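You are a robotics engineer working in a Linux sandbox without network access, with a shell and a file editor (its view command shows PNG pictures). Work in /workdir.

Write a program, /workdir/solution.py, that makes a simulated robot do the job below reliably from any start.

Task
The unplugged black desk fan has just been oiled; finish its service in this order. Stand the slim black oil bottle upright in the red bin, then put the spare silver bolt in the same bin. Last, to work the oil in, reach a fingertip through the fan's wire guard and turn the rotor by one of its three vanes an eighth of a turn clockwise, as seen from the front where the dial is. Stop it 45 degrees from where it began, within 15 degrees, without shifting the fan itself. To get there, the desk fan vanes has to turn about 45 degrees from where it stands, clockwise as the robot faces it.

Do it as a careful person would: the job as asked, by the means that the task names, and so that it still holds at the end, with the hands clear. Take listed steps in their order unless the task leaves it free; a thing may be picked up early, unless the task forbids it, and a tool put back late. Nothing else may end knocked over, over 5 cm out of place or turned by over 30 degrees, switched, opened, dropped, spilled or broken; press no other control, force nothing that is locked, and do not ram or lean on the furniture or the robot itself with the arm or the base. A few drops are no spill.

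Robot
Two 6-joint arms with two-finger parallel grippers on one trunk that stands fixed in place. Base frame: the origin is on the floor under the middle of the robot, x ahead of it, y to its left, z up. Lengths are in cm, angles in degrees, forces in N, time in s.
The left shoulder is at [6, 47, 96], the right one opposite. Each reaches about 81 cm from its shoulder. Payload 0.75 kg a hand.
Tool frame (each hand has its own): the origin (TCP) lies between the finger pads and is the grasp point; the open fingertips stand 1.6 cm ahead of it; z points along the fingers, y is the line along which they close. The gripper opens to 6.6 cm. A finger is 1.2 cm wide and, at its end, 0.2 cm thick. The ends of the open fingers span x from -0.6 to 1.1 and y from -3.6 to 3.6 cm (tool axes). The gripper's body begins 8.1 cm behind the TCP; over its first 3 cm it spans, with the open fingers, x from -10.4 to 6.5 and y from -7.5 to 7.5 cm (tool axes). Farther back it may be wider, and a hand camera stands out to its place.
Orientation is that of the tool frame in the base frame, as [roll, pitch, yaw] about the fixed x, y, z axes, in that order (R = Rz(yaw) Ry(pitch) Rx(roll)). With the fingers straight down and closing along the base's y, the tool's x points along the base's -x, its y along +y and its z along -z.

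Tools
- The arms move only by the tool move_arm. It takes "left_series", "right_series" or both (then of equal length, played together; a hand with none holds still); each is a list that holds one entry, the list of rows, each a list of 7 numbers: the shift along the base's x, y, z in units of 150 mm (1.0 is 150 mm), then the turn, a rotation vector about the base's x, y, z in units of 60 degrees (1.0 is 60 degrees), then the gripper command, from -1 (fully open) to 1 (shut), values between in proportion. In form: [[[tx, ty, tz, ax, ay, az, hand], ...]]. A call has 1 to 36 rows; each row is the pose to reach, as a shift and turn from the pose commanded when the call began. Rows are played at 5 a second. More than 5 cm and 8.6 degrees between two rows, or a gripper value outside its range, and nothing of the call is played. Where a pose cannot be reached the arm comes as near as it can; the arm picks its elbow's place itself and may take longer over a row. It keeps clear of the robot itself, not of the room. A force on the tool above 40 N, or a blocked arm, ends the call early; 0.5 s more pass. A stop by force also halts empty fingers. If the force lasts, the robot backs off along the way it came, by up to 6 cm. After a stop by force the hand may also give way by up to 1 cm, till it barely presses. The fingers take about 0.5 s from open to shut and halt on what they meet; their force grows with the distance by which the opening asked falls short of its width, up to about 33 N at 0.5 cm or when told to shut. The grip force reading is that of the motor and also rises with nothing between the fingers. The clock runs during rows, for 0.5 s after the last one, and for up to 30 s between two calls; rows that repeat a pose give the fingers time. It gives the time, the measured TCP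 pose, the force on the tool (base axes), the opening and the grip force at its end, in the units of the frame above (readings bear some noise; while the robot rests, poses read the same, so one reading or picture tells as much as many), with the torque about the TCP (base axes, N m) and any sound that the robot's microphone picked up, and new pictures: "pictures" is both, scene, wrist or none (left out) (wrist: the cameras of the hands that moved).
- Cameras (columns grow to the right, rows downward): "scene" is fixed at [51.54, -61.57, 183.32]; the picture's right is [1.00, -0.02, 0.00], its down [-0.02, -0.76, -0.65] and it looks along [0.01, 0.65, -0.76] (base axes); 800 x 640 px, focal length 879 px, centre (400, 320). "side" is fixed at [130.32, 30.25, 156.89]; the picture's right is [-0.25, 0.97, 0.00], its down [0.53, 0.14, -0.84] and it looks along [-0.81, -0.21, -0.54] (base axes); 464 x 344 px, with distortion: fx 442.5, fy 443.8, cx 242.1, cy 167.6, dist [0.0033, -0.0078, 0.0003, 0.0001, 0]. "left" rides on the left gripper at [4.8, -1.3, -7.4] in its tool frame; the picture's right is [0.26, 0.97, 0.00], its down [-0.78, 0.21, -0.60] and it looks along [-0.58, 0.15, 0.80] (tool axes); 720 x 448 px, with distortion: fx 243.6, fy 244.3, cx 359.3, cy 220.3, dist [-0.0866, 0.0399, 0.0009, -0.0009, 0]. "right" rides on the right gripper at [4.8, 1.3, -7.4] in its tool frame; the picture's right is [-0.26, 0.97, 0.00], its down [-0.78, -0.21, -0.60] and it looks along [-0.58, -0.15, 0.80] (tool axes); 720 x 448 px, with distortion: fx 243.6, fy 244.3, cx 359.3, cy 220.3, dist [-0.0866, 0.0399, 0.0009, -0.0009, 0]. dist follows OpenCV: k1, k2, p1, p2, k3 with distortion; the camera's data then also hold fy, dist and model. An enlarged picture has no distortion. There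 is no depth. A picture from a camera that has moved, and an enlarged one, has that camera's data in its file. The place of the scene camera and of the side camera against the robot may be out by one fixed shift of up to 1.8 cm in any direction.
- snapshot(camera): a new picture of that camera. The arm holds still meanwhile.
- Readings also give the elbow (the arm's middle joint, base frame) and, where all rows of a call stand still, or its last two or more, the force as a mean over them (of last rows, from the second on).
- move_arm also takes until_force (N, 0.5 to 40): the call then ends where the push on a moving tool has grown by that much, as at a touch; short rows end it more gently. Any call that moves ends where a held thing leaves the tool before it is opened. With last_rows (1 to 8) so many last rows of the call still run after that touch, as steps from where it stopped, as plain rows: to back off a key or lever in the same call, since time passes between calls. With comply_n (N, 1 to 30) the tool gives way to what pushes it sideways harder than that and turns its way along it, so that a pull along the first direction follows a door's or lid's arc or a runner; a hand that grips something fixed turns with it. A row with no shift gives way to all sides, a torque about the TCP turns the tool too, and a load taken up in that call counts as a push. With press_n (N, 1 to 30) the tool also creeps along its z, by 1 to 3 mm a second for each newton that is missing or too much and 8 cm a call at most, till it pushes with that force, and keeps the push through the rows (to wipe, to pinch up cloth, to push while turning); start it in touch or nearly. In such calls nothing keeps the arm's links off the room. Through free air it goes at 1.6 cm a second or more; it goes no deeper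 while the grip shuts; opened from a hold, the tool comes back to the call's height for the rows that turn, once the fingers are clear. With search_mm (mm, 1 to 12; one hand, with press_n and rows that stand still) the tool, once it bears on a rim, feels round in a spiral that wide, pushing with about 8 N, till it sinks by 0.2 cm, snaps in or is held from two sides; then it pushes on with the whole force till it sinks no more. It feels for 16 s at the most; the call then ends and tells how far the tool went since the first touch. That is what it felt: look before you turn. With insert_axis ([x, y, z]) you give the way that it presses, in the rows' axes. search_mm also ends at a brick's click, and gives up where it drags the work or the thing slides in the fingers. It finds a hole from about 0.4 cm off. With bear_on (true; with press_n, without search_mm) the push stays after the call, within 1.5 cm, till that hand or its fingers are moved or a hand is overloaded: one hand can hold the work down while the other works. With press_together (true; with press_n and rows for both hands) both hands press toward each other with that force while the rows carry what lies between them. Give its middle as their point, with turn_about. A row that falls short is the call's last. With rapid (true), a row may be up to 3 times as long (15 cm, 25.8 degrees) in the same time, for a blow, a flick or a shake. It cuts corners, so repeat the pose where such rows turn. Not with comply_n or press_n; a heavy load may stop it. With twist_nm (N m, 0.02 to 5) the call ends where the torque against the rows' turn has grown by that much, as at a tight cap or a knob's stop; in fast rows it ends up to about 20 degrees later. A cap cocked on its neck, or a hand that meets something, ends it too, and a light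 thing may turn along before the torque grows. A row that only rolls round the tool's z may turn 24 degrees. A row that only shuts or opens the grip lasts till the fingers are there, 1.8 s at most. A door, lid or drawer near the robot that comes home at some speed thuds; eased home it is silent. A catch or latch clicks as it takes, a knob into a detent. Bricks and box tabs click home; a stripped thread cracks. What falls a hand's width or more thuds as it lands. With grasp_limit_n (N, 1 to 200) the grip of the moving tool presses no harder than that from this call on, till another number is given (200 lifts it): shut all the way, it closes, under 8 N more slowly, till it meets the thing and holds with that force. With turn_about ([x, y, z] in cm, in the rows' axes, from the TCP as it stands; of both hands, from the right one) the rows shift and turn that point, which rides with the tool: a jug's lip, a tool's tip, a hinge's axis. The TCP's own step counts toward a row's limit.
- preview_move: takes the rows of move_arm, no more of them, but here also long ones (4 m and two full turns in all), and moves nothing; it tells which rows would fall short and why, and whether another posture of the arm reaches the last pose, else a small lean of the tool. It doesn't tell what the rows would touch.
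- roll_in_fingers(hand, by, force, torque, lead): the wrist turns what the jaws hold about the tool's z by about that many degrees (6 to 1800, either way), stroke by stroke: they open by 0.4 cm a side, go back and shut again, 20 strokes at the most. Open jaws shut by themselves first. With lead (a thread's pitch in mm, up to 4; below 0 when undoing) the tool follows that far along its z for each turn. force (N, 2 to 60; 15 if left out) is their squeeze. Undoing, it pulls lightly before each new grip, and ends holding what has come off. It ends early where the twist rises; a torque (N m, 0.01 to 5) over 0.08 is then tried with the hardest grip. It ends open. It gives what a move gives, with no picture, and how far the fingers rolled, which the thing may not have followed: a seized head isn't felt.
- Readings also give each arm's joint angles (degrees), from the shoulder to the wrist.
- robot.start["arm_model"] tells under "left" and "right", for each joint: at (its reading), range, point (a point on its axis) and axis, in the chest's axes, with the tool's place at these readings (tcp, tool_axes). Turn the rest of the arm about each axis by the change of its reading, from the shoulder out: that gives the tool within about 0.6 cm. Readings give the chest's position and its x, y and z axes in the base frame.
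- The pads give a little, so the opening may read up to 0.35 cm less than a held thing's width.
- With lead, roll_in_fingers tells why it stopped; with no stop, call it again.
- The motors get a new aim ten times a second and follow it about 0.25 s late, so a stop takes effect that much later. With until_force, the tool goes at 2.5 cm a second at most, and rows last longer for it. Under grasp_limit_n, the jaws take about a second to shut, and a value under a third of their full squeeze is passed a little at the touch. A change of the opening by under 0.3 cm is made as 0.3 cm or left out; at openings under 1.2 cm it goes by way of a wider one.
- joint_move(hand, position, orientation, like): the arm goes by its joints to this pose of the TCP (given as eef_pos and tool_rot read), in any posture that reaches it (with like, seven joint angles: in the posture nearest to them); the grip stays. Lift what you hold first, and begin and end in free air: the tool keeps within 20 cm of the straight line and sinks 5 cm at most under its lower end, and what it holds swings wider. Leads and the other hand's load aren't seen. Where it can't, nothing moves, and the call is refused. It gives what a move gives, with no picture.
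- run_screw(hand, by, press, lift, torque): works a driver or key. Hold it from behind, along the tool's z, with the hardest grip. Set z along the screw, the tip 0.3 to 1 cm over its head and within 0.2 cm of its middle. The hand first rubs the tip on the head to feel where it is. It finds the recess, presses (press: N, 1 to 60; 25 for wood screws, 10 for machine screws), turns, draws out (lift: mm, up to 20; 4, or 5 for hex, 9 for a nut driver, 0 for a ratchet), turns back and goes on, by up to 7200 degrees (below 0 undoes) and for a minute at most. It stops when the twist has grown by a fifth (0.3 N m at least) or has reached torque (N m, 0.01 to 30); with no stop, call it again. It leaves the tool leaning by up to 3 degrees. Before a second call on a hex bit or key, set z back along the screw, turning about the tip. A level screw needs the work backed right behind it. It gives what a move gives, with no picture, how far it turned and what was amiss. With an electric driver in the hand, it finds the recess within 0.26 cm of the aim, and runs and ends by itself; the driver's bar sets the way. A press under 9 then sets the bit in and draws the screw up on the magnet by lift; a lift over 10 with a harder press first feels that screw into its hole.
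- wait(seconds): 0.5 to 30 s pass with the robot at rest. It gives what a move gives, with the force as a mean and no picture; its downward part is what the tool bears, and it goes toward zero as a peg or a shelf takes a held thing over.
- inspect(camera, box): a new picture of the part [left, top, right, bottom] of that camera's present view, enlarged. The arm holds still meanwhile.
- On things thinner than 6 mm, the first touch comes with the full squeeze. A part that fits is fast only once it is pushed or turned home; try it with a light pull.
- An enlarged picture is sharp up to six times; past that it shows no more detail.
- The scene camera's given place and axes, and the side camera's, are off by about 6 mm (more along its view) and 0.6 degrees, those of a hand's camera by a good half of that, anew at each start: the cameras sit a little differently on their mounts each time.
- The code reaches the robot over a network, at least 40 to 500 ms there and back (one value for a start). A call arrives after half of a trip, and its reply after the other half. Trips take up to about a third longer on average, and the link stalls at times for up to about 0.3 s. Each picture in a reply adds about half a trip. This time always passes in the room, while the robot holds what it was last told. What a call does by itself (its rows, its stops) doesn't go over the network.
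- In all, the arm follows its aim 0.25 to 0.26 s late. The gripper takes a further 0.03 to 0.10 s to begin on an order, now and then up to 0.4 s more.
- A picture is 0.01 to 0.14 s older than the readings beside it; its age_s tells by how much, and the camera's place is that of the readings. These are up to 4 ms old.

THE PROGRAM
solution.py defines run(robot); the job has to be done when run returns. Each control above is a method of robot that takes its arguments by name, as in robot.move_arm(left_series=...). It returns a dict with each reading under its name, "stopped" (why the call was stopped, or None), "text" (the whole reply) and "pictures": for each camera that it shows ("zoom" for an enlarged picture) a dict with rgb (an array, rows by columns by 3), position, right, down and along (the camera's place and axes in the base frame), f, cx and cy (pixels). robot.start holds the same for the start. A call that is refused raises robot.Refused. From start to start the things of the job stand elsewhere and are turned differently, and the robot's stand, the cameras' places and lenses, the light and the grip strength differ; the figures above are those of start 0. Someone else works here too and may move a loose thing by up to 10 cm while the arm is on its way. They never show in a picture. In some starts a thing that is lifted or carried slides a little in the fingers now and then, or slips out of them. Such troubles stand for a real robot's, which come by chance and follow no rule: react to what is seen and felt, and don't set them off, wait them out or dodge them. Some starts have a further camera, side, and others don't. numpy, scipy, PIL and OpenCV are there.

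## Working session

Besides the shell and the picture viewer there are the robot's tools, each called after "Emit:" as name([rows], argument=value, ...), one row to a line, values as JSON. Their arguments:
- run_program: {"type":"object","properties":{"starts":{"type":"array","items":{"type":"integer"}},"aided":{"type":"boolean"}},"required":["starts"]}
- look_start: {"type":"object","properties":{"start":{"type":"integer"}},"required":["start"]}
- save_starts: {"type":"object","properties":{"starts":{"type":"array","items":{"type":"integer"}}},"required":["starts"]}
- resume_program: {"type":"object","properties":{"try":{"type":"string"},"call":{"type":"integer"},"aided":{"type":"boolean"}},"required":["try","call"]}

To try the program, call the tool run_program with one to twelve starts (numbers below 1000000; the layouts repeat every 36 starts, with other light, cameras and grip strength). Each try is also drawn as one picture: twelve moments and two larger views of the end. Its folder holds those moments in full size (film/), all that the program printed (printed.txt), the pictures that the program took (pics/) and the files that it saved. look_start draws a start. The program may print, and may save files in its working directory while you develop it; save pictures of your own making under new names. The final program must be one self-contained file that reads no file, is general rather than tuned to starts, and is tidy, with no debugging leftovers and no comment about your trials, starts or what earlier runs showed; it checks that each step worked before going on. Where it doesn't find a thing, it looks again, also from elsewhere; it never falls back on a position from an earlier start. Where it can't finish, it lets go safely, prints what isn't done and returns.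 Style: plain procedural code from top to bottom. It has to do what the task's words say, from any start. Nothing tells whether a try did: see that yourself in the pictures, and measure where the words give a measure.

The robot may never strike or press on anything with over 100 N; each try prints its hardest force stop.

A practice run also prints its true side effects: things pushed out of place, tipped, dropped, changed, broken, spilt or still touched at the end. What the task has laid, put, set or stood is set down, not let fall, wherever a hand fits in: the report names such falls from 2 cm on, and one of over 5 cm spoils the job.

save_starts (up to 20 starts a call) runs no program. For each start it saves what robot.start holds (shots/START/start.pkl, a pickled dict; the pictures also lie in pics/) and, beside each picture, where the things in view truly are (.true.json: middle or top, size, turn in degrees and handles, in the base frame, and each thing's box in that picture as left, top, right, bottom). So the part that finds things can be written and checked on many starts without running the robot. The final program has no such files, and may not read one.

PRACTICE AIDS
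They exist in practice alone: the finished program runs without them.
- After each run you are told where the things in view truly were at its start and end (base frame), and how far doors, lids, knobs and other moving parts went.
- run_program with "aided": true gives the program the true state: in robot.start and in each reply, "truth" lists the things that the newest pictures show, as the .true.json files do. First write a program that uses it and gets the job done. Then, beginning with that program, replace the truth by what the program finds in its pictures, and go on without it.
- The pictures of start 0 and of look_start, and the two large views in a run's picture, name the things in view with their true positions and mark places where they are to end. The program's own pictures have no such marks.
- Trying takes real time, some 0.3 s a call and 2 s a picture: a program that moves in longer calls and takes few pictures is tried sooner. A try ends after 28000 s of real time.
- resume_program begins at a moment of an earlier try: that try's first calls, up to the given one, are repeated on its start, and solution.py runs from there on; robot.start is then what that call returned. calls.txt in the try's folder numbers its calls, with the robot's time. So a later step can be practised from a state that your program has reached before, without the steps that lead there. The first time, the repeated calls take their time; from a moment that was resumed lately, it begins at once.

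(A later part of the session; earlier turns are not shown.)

```bash
cd /workdir && sed -n 420,850p solution.py
```

```text
    dark[view["free"] == 0] = np.nan
    values = np.ma.masked_invalid(sample(dark, project(view, placed(points, *fan))))
    contrast = (values[..., past < 0].mean(2) - values[..., past > 0].mean(2)).mean(1).filled(0)
    return trials[np.argmax(contrast)], contrast.max()


# ---------------------------------------------------------------- finding the things
# Bottle and bolt have their frames in their middles, with z toward cap and head.
# The frames of the bin and of the fan's foot lie on the table.

TABLE, TABLE_FRONT = 85.0, 48.5
BIN = np.array([5.7, 7.95, 5.9])
BIN_MOUTH = BIN * [(1, -1, 1), (1, 1, 1), (-1, 1, 1), (-1, -1, 1), (1, -1, 0.53), (-1, -1, 0.53)]
BIN_HULL = np.r_[BIN_MOUTH, BIN_MOUTH * (1, 1, 0)]
BOTTLE_PROFILE = np.array([(-6.5, 1.75), (2.5, 1.75), (3.5, 1.55), (4.8, 0.93), (6.5, 0.93)])
BOTTLE_HULL = np.concatenate([r * heading(np.arange(0, 360, 45)) + h * Z for h, r in ((-6.7, 2), (3.5, 2), (6.7, 1.1))])
LYING = about(Y, 90)


def turned_outline(profile, spacing):
    """Edges of a round thing that is seen from its x side: points, and the normals of the two faces at each."""
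    parts = []
    for (h0, r0), (h1, r1) in zip(profile, profile[1:]):
        for a in (-90, 90):
            points, _ = segment(r0 * heading(a) + h0 * Z, r1 * heading(a) + h1 * Z, int((h1 - h0) / spacing + 0.5))
            parts.append((points, *(0 * points + heading(a + k) for k in (-45, 45))))
    for (h, r), end in ((profile[0], -Z), (profile[-1], Z)):
        ring = heading(np.arange(0, 360, 360 / (2 * np.ceil(4 * r / spacing + 1))))
        parts.append((r * ring + h * Z, ring, 0 * ring + end))
    return joined(parts)


def bin_outline():
    """The same for the bin, whose last wall is lower."""
    corners = np.array([(1, -1, 0), (1, 1, 0), (-1, 1, 0), (-1, -1, 0)]) * BIN
    faces, parts = np.array([X, Y, -X, -Y]), []
    for k, height in enumerate((BIN[2], BIN[2], BIN[2], 3.15)):
        a, b = corners[k - 4], corners[k - 3]
        edges = (a, b, -Z), (a + height * Z, b + height * Z, Z), (a, a + BIN[2] * Z, faces[k - 1])
        for first, second, other in edges:
            points, _ = segment(first, second, int(norm(second - first) / 1.4))
            parts.append((points, 0 * points + faces[k], 0 * points + other))
    return joined(parts)


def bolt_outline():
    """The same for the parts of the bolt that shine: the ridge of the shank and the top of the head. Here x is up."""
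    edges = [((0.3, 0.36, -2.8), (0.3, 0.36, 2.1), 7, Y), ((0.3, 0, -2.9), (0.3, 0.2, -2.9), 2, -Z),
             ((0.85, 0.5, 2.35), (0.85, 0.5, 2.8), 2, Y), ((0.85, 0, 2.9), (0.85, 0.4, 2.9), 2, Z)]
    parts = []
    for first, second, count, normal in edges:
        points, _ = segment(first, second, count)
        for mirror in (1, 1 - 2 * Y):
            parts.append((points * mirror, *(0 * points + normal * mirror + k * X for k in (-99, 99))))
    return joined(parts)


# For each thing: its outline, the colour inside, the colour that must not be outside, and how far off to probe.
SHAPES = {
    "bottle": (turned_outline(BOTTLE_PROFILE, 0.7), "black", "black", (0.12, 0.35, 0.9)),
    "bolt": (bolt_outline(), "silver", "foreign", (0.15, 0.36)),
    "bolt in shade": (bolt_outline(), "silver", "silver", (0.15, 0.36)),
    "bolt in bin": (bolt_outline(), "light", "light", (0.15, 0.36)),
    "bin": (bin_outline(), "red", "red", (0.2, 0.6, 1.6)),
    "foot": (turned_outline([(0, 10.2), (0.8, 10.2)], 2.5), "black", "black", (0.2, 0.7, 2.0))}


def sample(image, pixels):
    """Values of an image at pixels; not a number outside it."""
    flat = (pixels.reshape(len(pixels), -1, 2) - 0.5).astype(np.float32)
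    values = cv2.remap(image, flat, None, cv2.INTER_LINEAR, borderValue=[np.nan] * 4)
    return values.reshape(*pixels.shape[:-1], *image.shape[2:])


def colour_maps(view):
    """How black, red and silver each pixel is, judged against the colour of the table."""
    if "colours" not in view:
        image = cv2.GaussianBlur(view["rgb"].astype(np.float32), (0, 0), 0.7)
        image[view.get("free", 1) == 0] = np.nan
        grid = np.mgrid[TABLE_FRONT:75:0.5, -45:35:0.5, TABLE:TABLE + 1].reshape(3, 1, -1).transpose(1, 2, 0)
        top = sample(image, project(view, grid))[0]
        top = top[top[:, 0] < 1.3 * top[:, 1]]
        bright = top[np.argsort(top[:, 1])][len(top) * 6 // 10:len(top) * 9 // 10]
        r, g, b = np.moveaxis(image / (np.median(bright, 0) if len(bright) else 150), -1, 0).astype(np.float32)
        red = np.clip(((r - g) / (r + g + 0.1) - 0.08) / 0.35, 0, 1)
        black = np.clip((1 - np.sqrt(np.maximum(r, g))) / 0.6, 0, 1) * (1 - 0.7 * red * red)
        silver = np.clip(((r + b) / 2 - g - np.abs(r - b) / 6) / 0.1, 0, 1)
        silver *= np.clip(3 * g - 1, 0, 1) * np.clip(2 - 2.5 * red, 0, 1)
        view["colours"] = dict(red=red, black=black, silver=silver, light=np.clip(2 * g - 0.6, 0, 1),
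                               foreign=np.maximum(np.maximum(silver, red), 2 * black - 0.8))
    return view["colours"]


def outline_score(view, name, p, R):
    """For many poses, by how much the thing's colour is stronger inside its outline than outside, less a threshold."""
    (points, first, second), *colours, depths = SHAPES[name]
    if name != "bin":
        side = unit(np.cross(R[..., 2], Z if "bolt" in name else view["position"] - p) + 1e-9)
        R = np.stack([np.cross(side, R[..., 2]), side, R[..., 2]], -1)
    eye = np.einsum("nk,nkj->nj", view["position"] - p, R)
    rim = (eye @ first.T - (points * first).sum(1)) * (eye @ second.T - (points * second).sum(1)) < 0
    share = rim / rim.sum(1, keepdims=True).clip(1)
    steps = np.multiply.outer(depths, unit(first + second))
    inside, outside = (sample(colour_maps(view)[colour], project(view, placed(probes.reshape(-1, 3), p, R)))
                       for colour, probes in zip(colours, (points - steps, points + steps)))
    contrast = (inside - outside).reshape(len(p), len(depths), -1)
    seen = (np.isfinite(contrast).mean(1) * share).sum(1)
    return (np.nan_to_num(contrast - 0.2).mean(1) * share).sum(1) - np.maximum(0.4 - seen, 0)


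def fit_thing(view, name, pose, span, count):
    """The best pose within 'span' (x and y, z, turn about z, tilt) of a guess, and its score."""
    def poses(x):
        return pose[0] + x[:, :3], turn(x[:, [4, 5, 5]] * [1, 1, 0]) @ about(Z, x[:, 3]) @ pose[1]

    def cost(x):
        return (x / span) ** 2 @ [0.005, 0.005, 0.015, 0.005, 0.015, 0.015] - outline_score(view, name, *poses(x))

    def colour(x, points):
        return np.nan_to_num(sample(colour_maps(view)[SHAPES[name][1]], project(view, placed(points, *poses(x)))))

    def shine(x):
        return colour(x, np.outer([-2, 0, 2], Z) - 0.3 * X).sum(1)

    def slimness(x):
        core = np.outer([-5.5, -3, 0, 2, 4.5], Z)
        return (colour(x, core) - np.maximum(colour(x, core + 3 * Y), colour(x, core - 3 * Y))).sum(1)

    span = np.r_[np.broadcast_to(span[0], 2), span[1:], span[-1]]
    promise = shine if "bolt" in name else slimness if name == "bottle" and span[3] > 90 else None
    x, costs = search(cost, np.zeros(6), span, count, promise=promise)
    return tuple(v[0] for v in poses(x[:1])), -costs[0]


def covered(view, points):
    """The pixels inside the outline round some points."""
    hull = np.zeros(view["rgb"].shape[:2], np.uint8)
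    return cv2.fillConvexPoly(hull, cv2.convexHull(project(view, points).astype(np.int32)), 1) > 0


def unhidden(view, world, name):
    """A view less what the bottle and the bin's walls may hide of a thing.
    The fixed cameras look past the fan's guard, whose wires glint like the bolt."""
    hidden = False
    if name != "bottle" and "bottle" in world:
        hidden = covered(view, placed(BOTTLE_HULL, *world["bottle"]))
    if name == "bolt" and "foot" in world and "name" in view:
        hidden = hidden | covered(view, world["foot"][0] + FOOT_TO_RIM + GUARD_HULL)
    if name in RODS and "bin" in world:
        mouth, whole = (covered(view, placed(corners, *world["bin"])) for corners in (BIN_MOUTH, BIN_HULL))
        hidden = hidden | (~mouth & (whole | (name == "bolt")) if in_bin(world, name) else whole & (name == "bolt"))
    return {**view, "colours": {k: np.where(hidden, np.float32("nan"), v) for k, v in colour_maps(view).items()}}


def levelled(name, pose):
    """The pose as it would be at rest on a level table, and how high its origin then lies."""
    R = pose[1]
    if name in RODS and R[2, 2] < 0.7:
        return (pose[0], about(Z, angle(R[1, 2], R[0, 2])) @ LYING), RODS[name]["radius"]
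    return (pose[0], about(Z, angle(R[1, 0], R[0, 0]))), STANDING if name == "bottle" else 0


def in_bin(world, name):
    if name not in world or "bin" not in world:
        return False
    return (np.abs((world[name][0] - world["bin"][0]) @ world["bin"][1]) < BIN)[:2].all()


def refit(view, world, name, span, count=800, shaded=False):
    """Fit a thing again near where it is thought to be, which may be in the hand's shade."""
    shape = name
    if name == "bolt" and (shaded or in_bin(world, name)):
        shape = "bolt in bin" if in_bin(world, name) else "bolt in shade"
    return fit_thing(unhidden(view, world, name), shape, levelled(name, world[name])[0], span, count)


# ---------------------------------------------------------------- planning
# 'world' holds the pose of each thing that has been found. A 'hold' is a thing's middle and axis in the tool frame,
# and a 'load' is the name of a held thing with its hold.

RODS = {"bottle": dict(radius=1.75, half=5.2, grip=(0.3, 0, 0.2), along=(-0.5, 1.2), opening=(5.2, 6.6),
                       squeeze=GENTLE, widths=(2.7, 3.9), slide=2, slope=50, rise=0, looks=(14, 6), near=0.04,
                       easy=1.0, above=9.5, gap=0, lowest=4),
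        "bolt": dict(radius=0.85, half=2.2, grip=(0.32, 0, 0.85), along=(-0.3, 0.9), opening=(2.4, 3.4),
                     squeeze=FIRM, widths=(0.5, 2.1), slide=0, slope=24, rise=3, looks=(10, 4.5), near=0.15,
                     easy=1.6, above=8.5, gap=3.6, lowest=-1)}
AIMS = [(30, 50), (0, 50), (0, 180)]  # Middles and spans of the tool's two leans and of its spin.
LONGEST_FALL = 4.5
STANDING = 6.5
TOWARD_CAMERA = unit((4.5, 0, -7.6))
BLOCKED = 10
FOOT_TO_RIM = np.array([-3.6, 0, 26.5])
CART = np.array([48, 30, 97.5])  # Beyond this corner, to the left and below, may stand the cart at the table's end.
OTHER_HAND = {"left": (35, -20, 121), "right": (36, 20, 124)}  # Where it rests while this one works.

# Balls (x, y, z, radius) that fill a finger, counted from its pad, and the rest of the hand.
FINGER_BALLS = np.array([(0.3, 0.2, 1.1, 0.5), (-0.35, 0.65, -0.5, 0.55), (0.7, 0.65, -0.5, 0.55),
                         (-0.8, 1.2, -2.5, 0.9), (0.8, 1.2, -2.5, 0.9), (-1.3, 1.8, -5, 1.3), (0.3, 1.8, -5, 1.3),
                         (2, 1.8, -5, 1.3), (0, 2, -7.5, 2.2), (0, 1.9, -10, 2.5)])
HAND_BALLS = np.array([(0, 0, -11, 4), (0, 0, -15, 3.6), (0, 0, -20, 3.6), (-5, 0, -12, 2), (-8.6, 0, -11.3, 3),
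                       (5, 0, -8.3, 1.9)])


def hand_balls(opening):
    finger = FINGER_BALLS + [0, opening / 2, 0, 0]
    return np.r_[finger, finger * [1, -1, 1, 1], HAND_BALLS]


def box_distance(a, b):
    return np.hypot(np.maximum(a, 0), np.maximum(b, 0)) + np.minimum(np.maximum(a, b), 0)


def distance(name, pose, points):
    """How far points are from a thing; the foot stands for the whole fan."""
    x, y, z = np.moveaxis((points - pose[0]) @ pose[1], -1, 0)
    if name == "bin":
        wall = box_distance(np.abs(x) - BIN[0] + 0.15, np.abs(y) - BIN[1] + 0.15)
        return box_distance(np.abs(wall) - 0.15, z - BIN[2])
    if name == "foot":
        guard = box_distance(np.abs(x - FOOT_TO_RIM[0]) - 1.5, np.hypot(y, z - FOOT_TO_RIM[2]) - 10.5) - 3
        columns = [box_distance(np.hypot(x - at, y) - r, z - height)
                   for at, r, height in ((0, 10.3, 1.5), (-6.3, 3.5, 5.7), (6, 7, 34))]
        return np.min([guard] + columns, 0)
    return np.sqrt(x * x + y * y + np.maximum(np.abs(z) - RODS[name]["half"], 0) ** 2) - RODS[name]["radius"]


def tight(room):
    """Falls from 1 toward 0 as room grows, and is BLOCKED or more where next to none is left."""
    return np.where(room > 0.2, np.exp(-np.abs(room)), BLOCKED + 20 * (0.2 - room))


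def strain(arm, world, q, opening, load=None, landing=False, care=1):
    """How near the arm, and its load, come to limits and things; more 'care' asks for more room."""
    elbow, wrist, p, R = linkage(arm, q)
    balls = hand_balls(opening)
    forearm = wrist[..., None, :] + np.c_[[0.2, 0.4, 0.65]] * (elbow - wrist)[..., None, :]
    centres = [placed(balls[:, :3], p, R), forearm]
    radii, may_land = np.r_[balls[:, 3], 3.6, 3.6, 3], np.r_[balls[:, 2] > -1, 0, 0, 0]
    if load:
        rod, (middle, axis) = RODS[load["name"]], load["hold"]
        core = middle[..., None, :] + np.c_[np.linspace(-1, 1, 5)] * rod["half"] * axis[..., None, :]
        centres.append(placed(core, p, R))
        radii, may_land = np.r_[radii, [rod["radius"]] * 5], np.r_[may_land, [1] * 5]
    centres = np.concatenate(centres, -2)
    total = tight(joint_margin(arm, q) / 9)
    over_table = box_distance(TABLE_FRONT - 2 - centres[..., 0], centres[..., 2] - TABLE)
    total += tight((over_table - radii + 4 * landing * may_land).min(-1) / 0.8 / care)
    total += tight((norm(centres - OTHER_HAND[arm["hand"]]) - 11 - radii).min(-1) / 0.7 / care)
    total += tight((norm(np.maximum((CART - centres) * [1, 1, -1], 0)) - radii).min(-1) / 0.7 / care)
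    for name, weight, scale in (("foot", 1, 1.3), ("bin", 1, 0.8), ("bottle", 2, 1), ("bolt", 1, 0.7)):
        if name in world:
            total += weight * tight((distance(name, world[name], centres) - radii).min(-1) / scale / care)
    return total


def without(world, name):
    return {key: value for key, value in world.items() if key != name}


def apply(R, v):
    return (R @ v[..., None])[..., 0]


def aimed(arm, point, out, side, spin):
    """A tool rotation: leaning from straight down, away from the shoulder and sideways, then spun about the fingers."""
    to_point = point - arm["shoulder"]
    lean = turn(np.stack([side, -out, 0 * out], -1))
    return about(Z, angle(to_point[..., 1], to_point[..., 0])) @ lean @ about(Y, 180) @ about(Z, spin)


def taking(arm, name, middle, axis, along, *aim):
    """The tool pose that closes the fingers squarely on a thing, 'along' from its middle, and the hold that gives."""
    R = aimed(arm, middle, *aim)
    closing = unit(np.cross(R[..., 2], axis) + 1e-9)
    closing = closing * np.where((closing * R[..., 1]).sum(-1, keepdims=True) < 0, -1, 1)
    R = np.stack([np.cross(closing, R[..., 2]), closing, R[..., 2]], -1)
    held_axis = apply(np.swapaxes(R, -1, -2), axis)
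    hold = RODS[name]["grip"] - along[..., None] * held_axis, held_axis
    return (middle - apply(R, hold[0]), R), hold


def leaving(arm, world, name, hold, in_bin, u, v, gap, *aim):
    """The tool pose that leaves a thing at (u, v) in the bin or on the table; its middle, axis and fall to rest."""
    p, frame = (world["bin"][0] + 0.3 * Z, world["bin"][1]) if in_bin else (TABLE * Z, np.eye(3))
    point, up = p + np.stack([u, v, 0 * u], -1) @ frame.T, frame[:, 2]
    R = aimed(arm, point, *aim)
    axis = apply(R, hold[1])
    if name == "bottle":
        R = aligning(axis, up) @ R
        axis, rest, fall = 0 * axis + up, STANDING, 0 * gap
    else:
        rest, fall = RODS[name]["radius"], gap + 2.3 * np.abs(axis @ up)
    middle = point + (rest + fall)[..., None] * up
    return (middle - apply(R, hold[0]), R), middle, axis, fall


def backed(name, pose, far):
    """A tool pose on the way to or from a thing: along the fingers for the bottle, steeply for the bolt."""
    return pose[0] + np.expand_dims(far, -1) * unit(RODS[name]["rise"] * Z - pose[1][..., 2]), pose[1]


def station_cost(arm, world, name, pose, hold, takes, gap=0):
    """How tight it is to take a thing or leave it at a tool pose, and to come and go with it and without."""
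    R, rod = pose[1], RODS[name]
    empty = inverse(arm, *backed(name, pose, np.c_[[0, 2.5, 5, 8, 12]]))
    laden = inverse(arm, *raised(pose, np.c_[[0, 0.27, 0.6, 1]] * (rod["above"] - gap)))
    cost = np.r_[strain(arm, world, empty, rod["opening"][takes], landing=True),
                 strain(arm, world, laden, rod["widths"][1], dict(name=name, hold=hold), landing=True)].max(0)
    if takes:
        slope = np.degrees(np.arccos(-R[..., 2, 2].clip(-1, 1)))
        cost += 2.5 * R[..., 2, 1] ** 2 + 0.1 * (slope / rod["slope"]) ** 3
        cost += tight((0.95 - np.abs(hold[1][:, 2])) / 0.03)
    if takes and name == "bottle":  # The hand comes from the cap's side, and its camera sees the bottle's flanks.
        cost += BLOCKED * (hold[1][:, 2] > 0.3) + tight((0.75 - hold[1] @ TOWARD_CAMERA) / 0.04)
    return cost


def swing_cost(arm, name, hold, first, last):
    """How far the joints have to go between two postures, and how far the bottle would tip on that way."""
    R = linkage(arm, first + np.reshape([0.25, 0.5, 0.75], (3, 1, 1)) * (last - first))[3]
    tipping = 1 - apply(R, hold[1])[..., 2].mean(0)
    return 0.2 * (np.abs(last - first).max(-1) / 180) ** 2 + 3 * tipping * (name == "bottle")


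def leaving_cost(arm, world, name, pose, hold, gap, fall):
    falling = 0.1 * gap + 0.25 * fall ** 2 + tight(4 * (LONGEST_FALL - fall))
    return station_cost(arm, world, name, pose, hold, False, gap) + falling


def spots_in_bin(name):
    """Middles and spans of u, v and the gap."""
    return [(0, 4.2), (0, 6.4), (RODS[name]["gap"] / 2,) * 2]


def hindrance(arms, world, name):
    """A function of the bottle's spot in the bin: by how much it makes it harder to leave the bolt there afterwards."""
    if name != "bottle":
        return None
    arm, hold, others = arms["left"], (np.array(RODS["bolt"]["grip"]), X), without(without(world, name), "bolt")

    def cost(x):
        pose, _, _, fall = leaving(arm, world, "bolt", hold, True, *x.T)
        return leaving_cost(arm, others, "bolt", pose, hold, x[:, 2], fall)

    x, costs = search(cost, *np.array(spots_in_bin("bolt") + AIMS).T, 20000, 6, 300)
    balls = hand_balls(RODS["bolt"]["opening"][0])
    centres = placed(balls[:, :3], *leaving(arm, world, "bolt", hold, True, *x.T)[0])
    grid = [np.linspace(-span, span, 17) for _, span in spots_in_bin(name)[:2]]
    spots = placed(np.stack(np.meshgrid(*grid, STANDING, indexing="ij"), -1), *world["bin"])
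    room = (distance(name, (spots[..., None, :], np.eye(3)), centres) - balls[:, 3]).min(-1)
    extra = (costs + 2 * tight(room / 1.2)).min(-1)
    return RegularGridInterpolator(grid, np.minimum(extra - extra.min(), 3))


def plan_carry(arm, world, name, partner=None, hold=None, hinders=None):
    """Choose a hold, unless one is given, and a spot: in the bin, or on the table for the partner arm to take over."""
    others, rod = without(world, name), RODS[name]
    spots = [(TABLE_FRONT + 8, 5), (0, 15), (0, 0)] if partner else spots_in_bin(name)
    middle, span = np.array([rod["along"]] + AIMS + spots + AIMS + [rod["along"]] + AIMS).T

    def carry(x):
        taken, held = arm["pose"], hold
        if hold is None:
            taken, held = taking(arm, name, world[name][0], world[name][1][:, 2], *x.T[:4])
        return taken, held, *leaving(arm, world, name, held, partner is None, *x.T[4:10])

    def cost(x):
        taken, held, pose, place, axis, fall = carry(x)
        total = leaving_cost(arm, others, name, pose, held, x[:, 6], fall)
        total += swing_cost(arm, name, held, inverse(arm, *taken), inverse(arm, *pose))
        if hold is None:
            total += station_cost(arm, others, name, taken, held, True) + 0.02 * (x[:, 0] - rod["along"][0]) ** 2
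            total += 0.11 * rod["slide"] * x[:, 0]
        if partner:
            if name == "bolt":
                place, axis = place - fall[:, None] * Z, unit(axis * [1, 1, 0] + 1e-9)
            total += station_cost(partner, others, name, *taking(partner, name, place, axis, *x.T[10:]), True)
            total += 0.5 * tight((place[:, 0] - TABLE_FRONT - 2.5) / 1.5) + 0.15 * fall ** 2
        elif hinders:
            total += hinders(x[:, 4:6])
        return total

    (x, *_), costs = search(cost, middle, span, 4000, 100, 250)
    _, _, pose, place, axis, fall = carry(x)
    R = np.eye(3) if name == "bottle" else about(Z, angle(axis[1], axis[0])) @ LYING
    return dict(name=name, arm=arm, partner=partner, cost=costs[0], grip=x[:4], spot=pose, gap=x[6], fall=fall,
                rest=on_table(name, (place, R)))


def way_cost(arm, world, q, load):
    """The cost of ways through free air, mostly that of their tightest places. An empty hand is to stay high.
    A load needs room to slide in the fingers. It is carried low and well over the table, and the bottle upright."""
    opening, risk = max(arm["width"], arm["opening"]), np.zeros(q.shape[:-1])
    p, R = linkage(arm, q)[2:]
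    if load is None:
        costs = strain(arm, world, q, opening, care=2.5) + 0.1 * np.maximum(TABLE + 17 - p[..., 2], 0)
    else:
        rod, (middle, axis) = RODS[load["name"]], load["hold"]
        costs = strain(arm, world, q, opening, {**load, "hold": (middle - rod["slide"] * axis, axis)}, True, 2.5)
        middle, axis = p + R @ middle, R @ axis
        height = middle[..., 2] - TABLE - rod["half"] * np.abs(axis[..., 2]) - rod["radius"]
        risk += 0.04 * height + np.maximum(3.5 - height, 0) ** 2 + 2 * norm(axis - Z) * (load["name"] == "bottle")
        risk += 0.002 * (height + 3) * np.maximum(TABLE_FRONT + 9 - middle[..., 0], 0) ** 2
        risk += costs ** 2 + 0.2 * norm(np.gradient(middle, axis=0)) ** 2
    return (costs ** 6).mean(0) ** (1 / 6) + risk.mean(0)


def plan_way(arm, world, goal, load):
    """Joint angles along a way to the goal that bows out, early and late, so as to ease its tightest places."""
    share = np.linspace(0, 1, 49)[1:, None, None]

    def path(bows):
        bow = (1 - share) ** 2 * bows[:, :6] + share ** 2 * bows[:, 6:]
        return arm["q"] + share * (goal - arm["q"]) + 8 * share * (1 - share) * bow

    def cost(bows):
        return way_cost(arm, world, path(bows), load) + 5e-5 * (bows ** 2).sum(1)

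    span = np.minimum(np.abs(goal - arm["q"]).max(), [25, 30, 30, 40, 40, 40] * 2)
    return path(search(cost, np.zeros(12), span, 400, 40)[0][:1])[1::2, 0]


# ---------------------------------------------------------------- looking and travelling

SEEN = {"bin": 0.3, "foot": 0.09, "bottle": 0.25, "bolt": 0.25}  # The least score at which a thing counts as seen.

# Places from which a hand camera surveys the table: position, heading, tilt and spin. The first is the arm's rest.
LOOKOUTS = {"left": [(38, 19, 115, -35, 26, 0), (52, 17, 111, -35, 42, 160), (45, 3, 112, -48, 20, 0)],
            "right": [(38, -19, 113, 15, 34, 0), (47, -20, 109, 30, 45, -160), (42, -34, 112, 25, 15, 0)]}
```

```bash
cd /workdir && sed -n 850,1135p solution.py
```

```text
def travel(robot, arm, world, goal, load=None):
    """Go round the things to a posture. With a load it goes in legs, and ends if the load gives way in the fingers."""
    for _ in range(3):
        for leg in np.array_split(plan_way(arm, world, goal, load), 3 if load else 1):
            ran = play(robot, arm, leg)
            if load and has_slid(robot, arm, load):
                return False
            if not ran:
                break
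        if ran:
            return True
    return False


def stand_off(robot, arm, world, place):
    """Take the open hand to a lookout."""
    goal = inverse(arm, np.array(place[:3], float), about(Z, place[3]) @ about(Y, 180 - place[4]) @ about(Z, place[5]))
    if np.abs(goal - arm["q"]).max() > 4:
        travel(robot, arm, world, goal)
    if arm["opening"] < OPEN:
        play(robot, arm, [arm["q"]], opening=OPEN, hold=2)


def fixed_views(robot, shifts):
    """New pictures of the fixed cameras, each with the shift that brings it into line with the arms."""
    return [{**carried(robot.snapshot(camera=camera)["pictures"][camera], shift, np.eye(3)), "name": camera}
            for camera, shift in shifts.items()]


def near(reach, yaw):
    """The span in which to search for a thing that rests on the table."""
    return reach, 0.3, yaw, 0.3


def on_table(name, pose):
    (p, R), height = levelled(name, pose)
    return np.r_[p[:2], TABLE + height], np.eye(3) if name == "foot" else R


def agreed_fit(views, world, name):
    """Fit a thing in each view. The pose on which the fits agree, and their joint score.
    The fixed cameras are brought into line by the bin, so its place is taken from the first view that shows it well."""
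    fits = [(pose, score) for pose, score in (refit(view, world, name, near(3.5, 12)) for view in views) if score > 0]
    if not fits:
        return None, 0
    places, scores = np.array([pose[0] for pose, _ in fits]), np.array([score for _, score in fits])
    groups = scores * (norm(places - places[:, None]) < (5 if name == "bin" else 1.8))
    weights = groups[np.argmax(groups.sum(1))]
    p, R = fits[np.argmax(weights > weights.sum() / (len(views) + 2))][0]
    return (p if name == "bin" else np.average(places, 0, weights), R), weights.sum()


def likelihood(world, name, pose, last):
    """Things mostly stay where they last were, and seldom enter or leave the bin. The bolt has to be brought there."""
    inside = in_bin({**world, name: pose}, name)
    if last is None:
        return 0 if inside and name == "bolt" else 1
    if norm(pose[0] - last[0]) < 2:
        return 1.4
    return 1 if inside == in_bin({**world, name: last}, name) else 0.6


def find(views, world, name, last=None):
    """Look for a thing all over the table; the pose that the views together support best, or None."""
    guesses = {"bin": [(0, np.eye(3), 180, 6000)],
               "foot": [(0, np.eye(3), 1, 3000)],
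               "bolt": [(0.85, LYING, 180, 20000)],
               "bottle": [(STANDING, np.eye(3), 1, 6000), (1.75, LYING, 180, 8000)]}[name]
    candidates = []
    for view in views:
        for height, R, yaw, count in guesses:
            guess = np.array([62, -5, TABLE + height]), R
            candidates.append(fit_thing(unhidden(view, world, name), name, guess, near((16, 38), yaw), count))
        if last is not None:
            candidates.append(refit(view, {**world, name: on_table(name, last)}, name, near(4, 20)))
        if name == "bolt" and "bin" in world:
            inside = {**world, name: (world["bin"][0] + 1.1 * Z, LYING)}
            candidates.append(refit(view, inside, name, near(7, 180), 4000))
    best, most, tried = None, SEEN[name], []
    for pose, score in sorted(candidates, key=lambda candidate: -candidate[1]):
        if score < 0.03 or any(norm(pose[0] - p) < 3 for p in tried):
            continue
        tried.append(pose[0])
        for flip in (0, 180) if name in RODS and pose[1][2, 2] < 0.7 else (0,):
            fit, support = agreed_fit(views, {**world, name: (pose[0], about(Z, flip) @ pose[1])}, name)
            if support and support * likelihood(world, name, fit, last) > most:
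                best, most = fit, support * likelihood(world, name, fit, last)
    return best and on_table(name, best)


def misalignment(view, world):
    """The shift of a fixed camera that lays the bin and the fan's foot on their outlines, if it shows them."""
    def cost(x):
        scores = [outline_score(view, name, world[name][0] - x, np.tile(world[name][1], (len(x), 1, 1)))
                  for name in ("bin", "foot") if name in world]
        return 0.001 * (x ** 2).sum(1) - np.sum(np.maximum(scores, -0.05), 0)

    x, costs = search(cost, np.zeros(3), (7, 7, 0), 800, 15)
    return x[0] * (costs[0] < -0.06)


def locate(views, world, shifts):
    """The things that the views show. Once the bin is found, the fixed cameras are brought into line."""
    found = {}
    for name in ("bin", "foot", "bottle", "bolt"):
        pose = find(views, found, name, world.get(name))
        if pose is not None:
            found[name] = pose
        for k, view in enumerate(views):
            if pose is not None and name == "bin" and "name" in view:
                shift = misalignment(view, {**world, **found})
                views[k], shifts[view["name"]] = carried(view, shift, np.eye(3)), shifts[view["name"]] + shift
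    return found


def survey(robot, arms, shifts, world, in_doubt=False):
    """Find the things anew with all cameras. While one is missing, or if in doubt, look from other places as well.
    A bolt that was let go in the bin and shows nowhere else lies hidden behind the wall or the bottle."""
    views = []
    for k in range(3):
        for hand, arm in arms.items():
            stand_off(robot, arm, world, LOOKOUTS[hand][k])
        views = [look(robot, arm) for arm in arms.values()] + (views or fixed_views(robot, shifts))
        found = locate(views, world, shifts)
        world.update(found)
        if len(found) == 4 and not in_doubt:
            break
    for hand, arm in arms.items():
        stand_off(robot, arm, world, LOOKOUTS[hand][0])
    for name in set(world) - set(found) - ({"bolt"} if in_bin(world, "bolt") else set()):
        del world[name]


# ---------------------------------------------------------------- calibrating the arms on the fan's guard
# The errors are nine for each arm (six joints and the shoulder's place) and three for the fan (x, y and its turn).

ERROR_SIZES = np.array([2, 0.5, 0.5, 5, 2.5, 3, 1, 0.6, 1] * 2 + [4, 4, 3])
ARM_ERRORS = {"left": slice(0, 9), "right": slice(9, 18)}

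# Places from which a hand camera looks at the guard, in unlike postures. Headings count from the way to the fan.
GUARD_VIEWS = {"left": [(32, 3, 108, 45, 85, 70), (46, 4, 124, 25, 85, -150), (47, 2, 123, -5, 75, 10),
                        (46, 6, 105, -50, 65, -65), (46, 4, 110, -55, 100, -90)],
               "right": [(47, -23, 113, 20, 25, 15), (47, -47, 112, 15, 70, 115), (47, -19, 120, 65, 90, 95),
                         (47, -33, 124, -35, 85, 145), (46, -14, 109, -10, 90, 125)]}


def expected_guard(sight, errors):
    """The guard's pose in the tool frame, if the readings have these errors."""
    error = errors[ARM_ERRORS[sight["arm"]["hand"]]]
    p, R = linkage(sight["arm"], sight["q"] + error[:6])[2:]
    return (sight["rim"] + errors[18:] * [1, 1, 0] - p - error[6:]) @ R, R.T @ about(Z, errors[20])


def misfit(sight, errors, with_roll=True):
    """How far the guard is seen from where it is expected, in units of the usual scatter."""
    p, R = expected_guard(sight, errors)
    twist = turn_vector(R.T @ sight["guard"][1])
    return np.r_[(sight["guard"][0] - p) / 0.2, with_roll * wrap(twist[0], WIRE_PITCH) / 0.8, twist[1:] / 1.2]


def explain_sights(sights):
    """The errors that account for the sights of the guard, or None if too few of them agree."""
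    def residuals(x, chosen, with_roll):
        return np.concatenate([misfit(sights[k], x, with_roll) for k in chosen] + [x / ERROR_SIZES])

    errors, agreed = 0 * ERROR_SIZES, []
    for pivot_share in (1, 0, 0.5, 1):
        for k, sight in enumerate(sights):
            if k not in agreed:
                guess = expected_guard(sight, errors)
                pivot = guess[0] + pivot_share * (sight["view"]["position"] - guess[0])
                guard, score = find_guard(sight["view"], guess, pivot)
                if score > sight["score"]:
                    sight.update(guard=guard, score=score)
        clear = [k for k, sight in enumerate(sights) if sight["score"] > 0.3]
        for with_roll, loss in ((False, "soft_l1"), (True, "cauchy")):
            errors = least_squares(residuals, errors, loss=loss, f_scale=2, args=(clear, with_roll)).x
        agreed = [k for k in clear if norm(misfit(sights[k], errors)) < 6]
        if len(agreed) == len(sights):
            break
    hands = [sights[k]["arm"]["hand"] for k in agreed]
    return errors if min(map(hands.count, ARM_ERRORS)) >= 3 else None


def calibrate_arms(robot, arms, world):
    """Correct both arms' readings, so that they and the fan agree. False if the guard was not seen well enough."""
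    rim, sights = world["foot"][0] + FOOT_TO_RIM, []
    for hand, arm in arms.items():
        for x, y, z, facing, tilt, spin in GUARD_VIEWS[hand]:
            stand_off(robot, arm, world, (x, y, z, facing + angle(rim[1] - y, rim[0] - x), tilt, spin))
            sights.append(dict(view=take_picture(robot, arm), q=arm["q"], arm=arm, rim=rim, score=0))
        stand_off(robot, arm, world, LOOKOUTS[hand][0])
    errors = explain_sights(sights)
    if errors is None:
        return False
    for hand, arm in arms.items():
        joints, shift = np.split(errors[ARM_ERRORS[hand]], [6])
        arm.update(offset=joints, shift=shift, shoulder=arm["shoulder"] + shift,
                   q=arm["q"] + joints, aim=arm["aim"] + joints)
        arm["pose"] = linkage(arm, arm["q"])[2:]
    world["foot"] = world["foot"][0] + errors[18:] * [1, 1, 0], np.eye(3)
    return True


# ---------------------------------------------------------------- the hold on a thing

def holding(arm, name):
    low, high = RODS[name]["widths"]
    return low < arm["width"] < high


def held_pose(arm, hold):
    p, R = arm["pose"]
    side = unit(np.cross(Y, hold[1]))
    return p + R @ hold[0], R @ np.column_stack([side, np.cross(hold[1], side), hold[1]])


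def hold_of(arm, pose):
    """The hold on a thing at a pose, once the fingers have centred it."""
    p, R = arm["pose"]
    return R.T @ (pose[0] - p) * [1, 0, 1], unit(R.T @ pose[1][:, 2] * [1, 0, 1])


def flank_pixels(view, middle, axis):
    """The two halves of the bottle's outline in the picture of the hand that holds it, for many holds."""
    h, rim = np.linspace(-STANDING, STANDING, 40), np.array([0.1, 0.3, 0.55, 0.8])
    r = np.interp(h, *BOTTLE_PROFILE.T)
    height = ((view["position"] - middle) * axis).sum(-1, keepdims=True)
    toward = view["position"] - middle - height * axis
    a = np.degrees(np.arccos(np.clip((r + np.gradient(r, h) * (height - h)) / norm(toward)[:, None], -1, 1)))
    a = np.c_[a[:, :1] * rim, a, a[:, -1:] * rim[::-1] + 180 * (height > STANDING) * (1 - rim[::-1])]
    r, h = (np.pad(v, len(rim), "edge")[:, None] for v in (r, h))
    frame = np.stack([unit(toward), unit(np.cross(axis, toward)), axis], -1)
    return project(view, placed(r * heading(np.array([-a, a])) + h * Z, middle, frame))


def see_hold(view, hold, shades, swing, slides, shifts):
    """The hold that fits the bottle's outline and its known shades (label 1, black -1), and the shades then seen.
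    From the given hold it may have swung between the pads, slid along its axis and shifted across it."""
    maps = edge_maps(view["rgb"], view["free"])
    field = edge_field(maps, 3) + edge_field(maps, 1.5)
    image = cv2.GaussianBlur(view["rgb"].astype(np.float32), (0, 0), 2)
    grey, red = image.max(2), image[..., 0] > 1.5 * image[..., 1] + 8  # The bin's red wall may hide the bottle.
    light = np.clip(8 * grey / np.float32(np.percentile(grey, 85)) - 3.5, -1, 1) * view["free"] * ~red
    low, high = np.transpose([(-swing, swing), slides, shifts, (-0.2, 0.2), (-0.03, 0.03)])
    grip, label, black = np.array(RODS["bottle"]["grip"]), np.maximum(shades, 0), np.maximum(-shades, 0)

    def holds(x):
        R = about(Y, x[:, 0])
        axis = R @ hold[1]
        middle = grip + R @ (hold[0] - grip) - x[:, [1]] * axis + x[:, [2]] * np.cross(Y, axis)
        return middle + x[:, [3]] * Y, axis + x[:, [4]] * Y

    def lightness(pixels):
        left, right = pixels[:, :, 4:30, None]
        return np.nan_to_num(sample(light, left + (right - left) * np.c_[np.linspace(0.05, 0.95, 10)]))

    def cost(x):
        pixels = flank_pixels(view, *holds(x))
        normals = unit(np.gradient(pixels, axis=2) + 1e-9)[..., ::-1] * [-1, 1]
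        a, b = (edge_response(field, *flank) for flank in zip(pixels, normals))
        seen = lightness(pixels)
        match = 2.2 * (label * seen).sum((1, 2)) / (10 + label.sum()) - 8 * (black * seen.clip(0)).mean((1, 2))
        return 0.7 * ((x / (high - low)) ** 2).sum(1) - (a + b + np.minimum(a, b)).mean(1) - match

    best = search(cost, (low + high) / 2, (high - low) / 2, 3000, 50)[0][:1]
    return tuple(v[0] for v in holds(best * [1, 1, 1, 0, 0])), lightness(flank_pixels(view, *holds(best)))


def has_slid(robot, arm, load):
    """Whether the load has left the fingers, or the bottle has slid or swung in them; its new hold is then noted."""
    if not holding(arm, load["name"]):
        take_reading(arm, robot.wait(seconds=1.5))
    if load["name"] == "bolt" or arm["width"] < EMPTY:
        return arm["width"] < EMPTY
    view, (middle, axis) = take_picture(robot, arm), load["hold"]
    reach = np.array((-4, 4) if holding(arm, "bottle") else (3, 6.8)) - (RODS["bottle"]["grip"] - middle) @ axis
    hold, _ = see_hold(view, load["hold"], load["shades"], 35, np.maximum(reach, (-0.5, 0.5)), (-0.75, 0.75))
    slid = hold[1] @ axis < cosd(5) or norm(hold[0] - middle) > 1.2
    if slid:
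        load["hold"] = hold
    return slid


# ---------------------------------------------------------------- bottle and bolt
```

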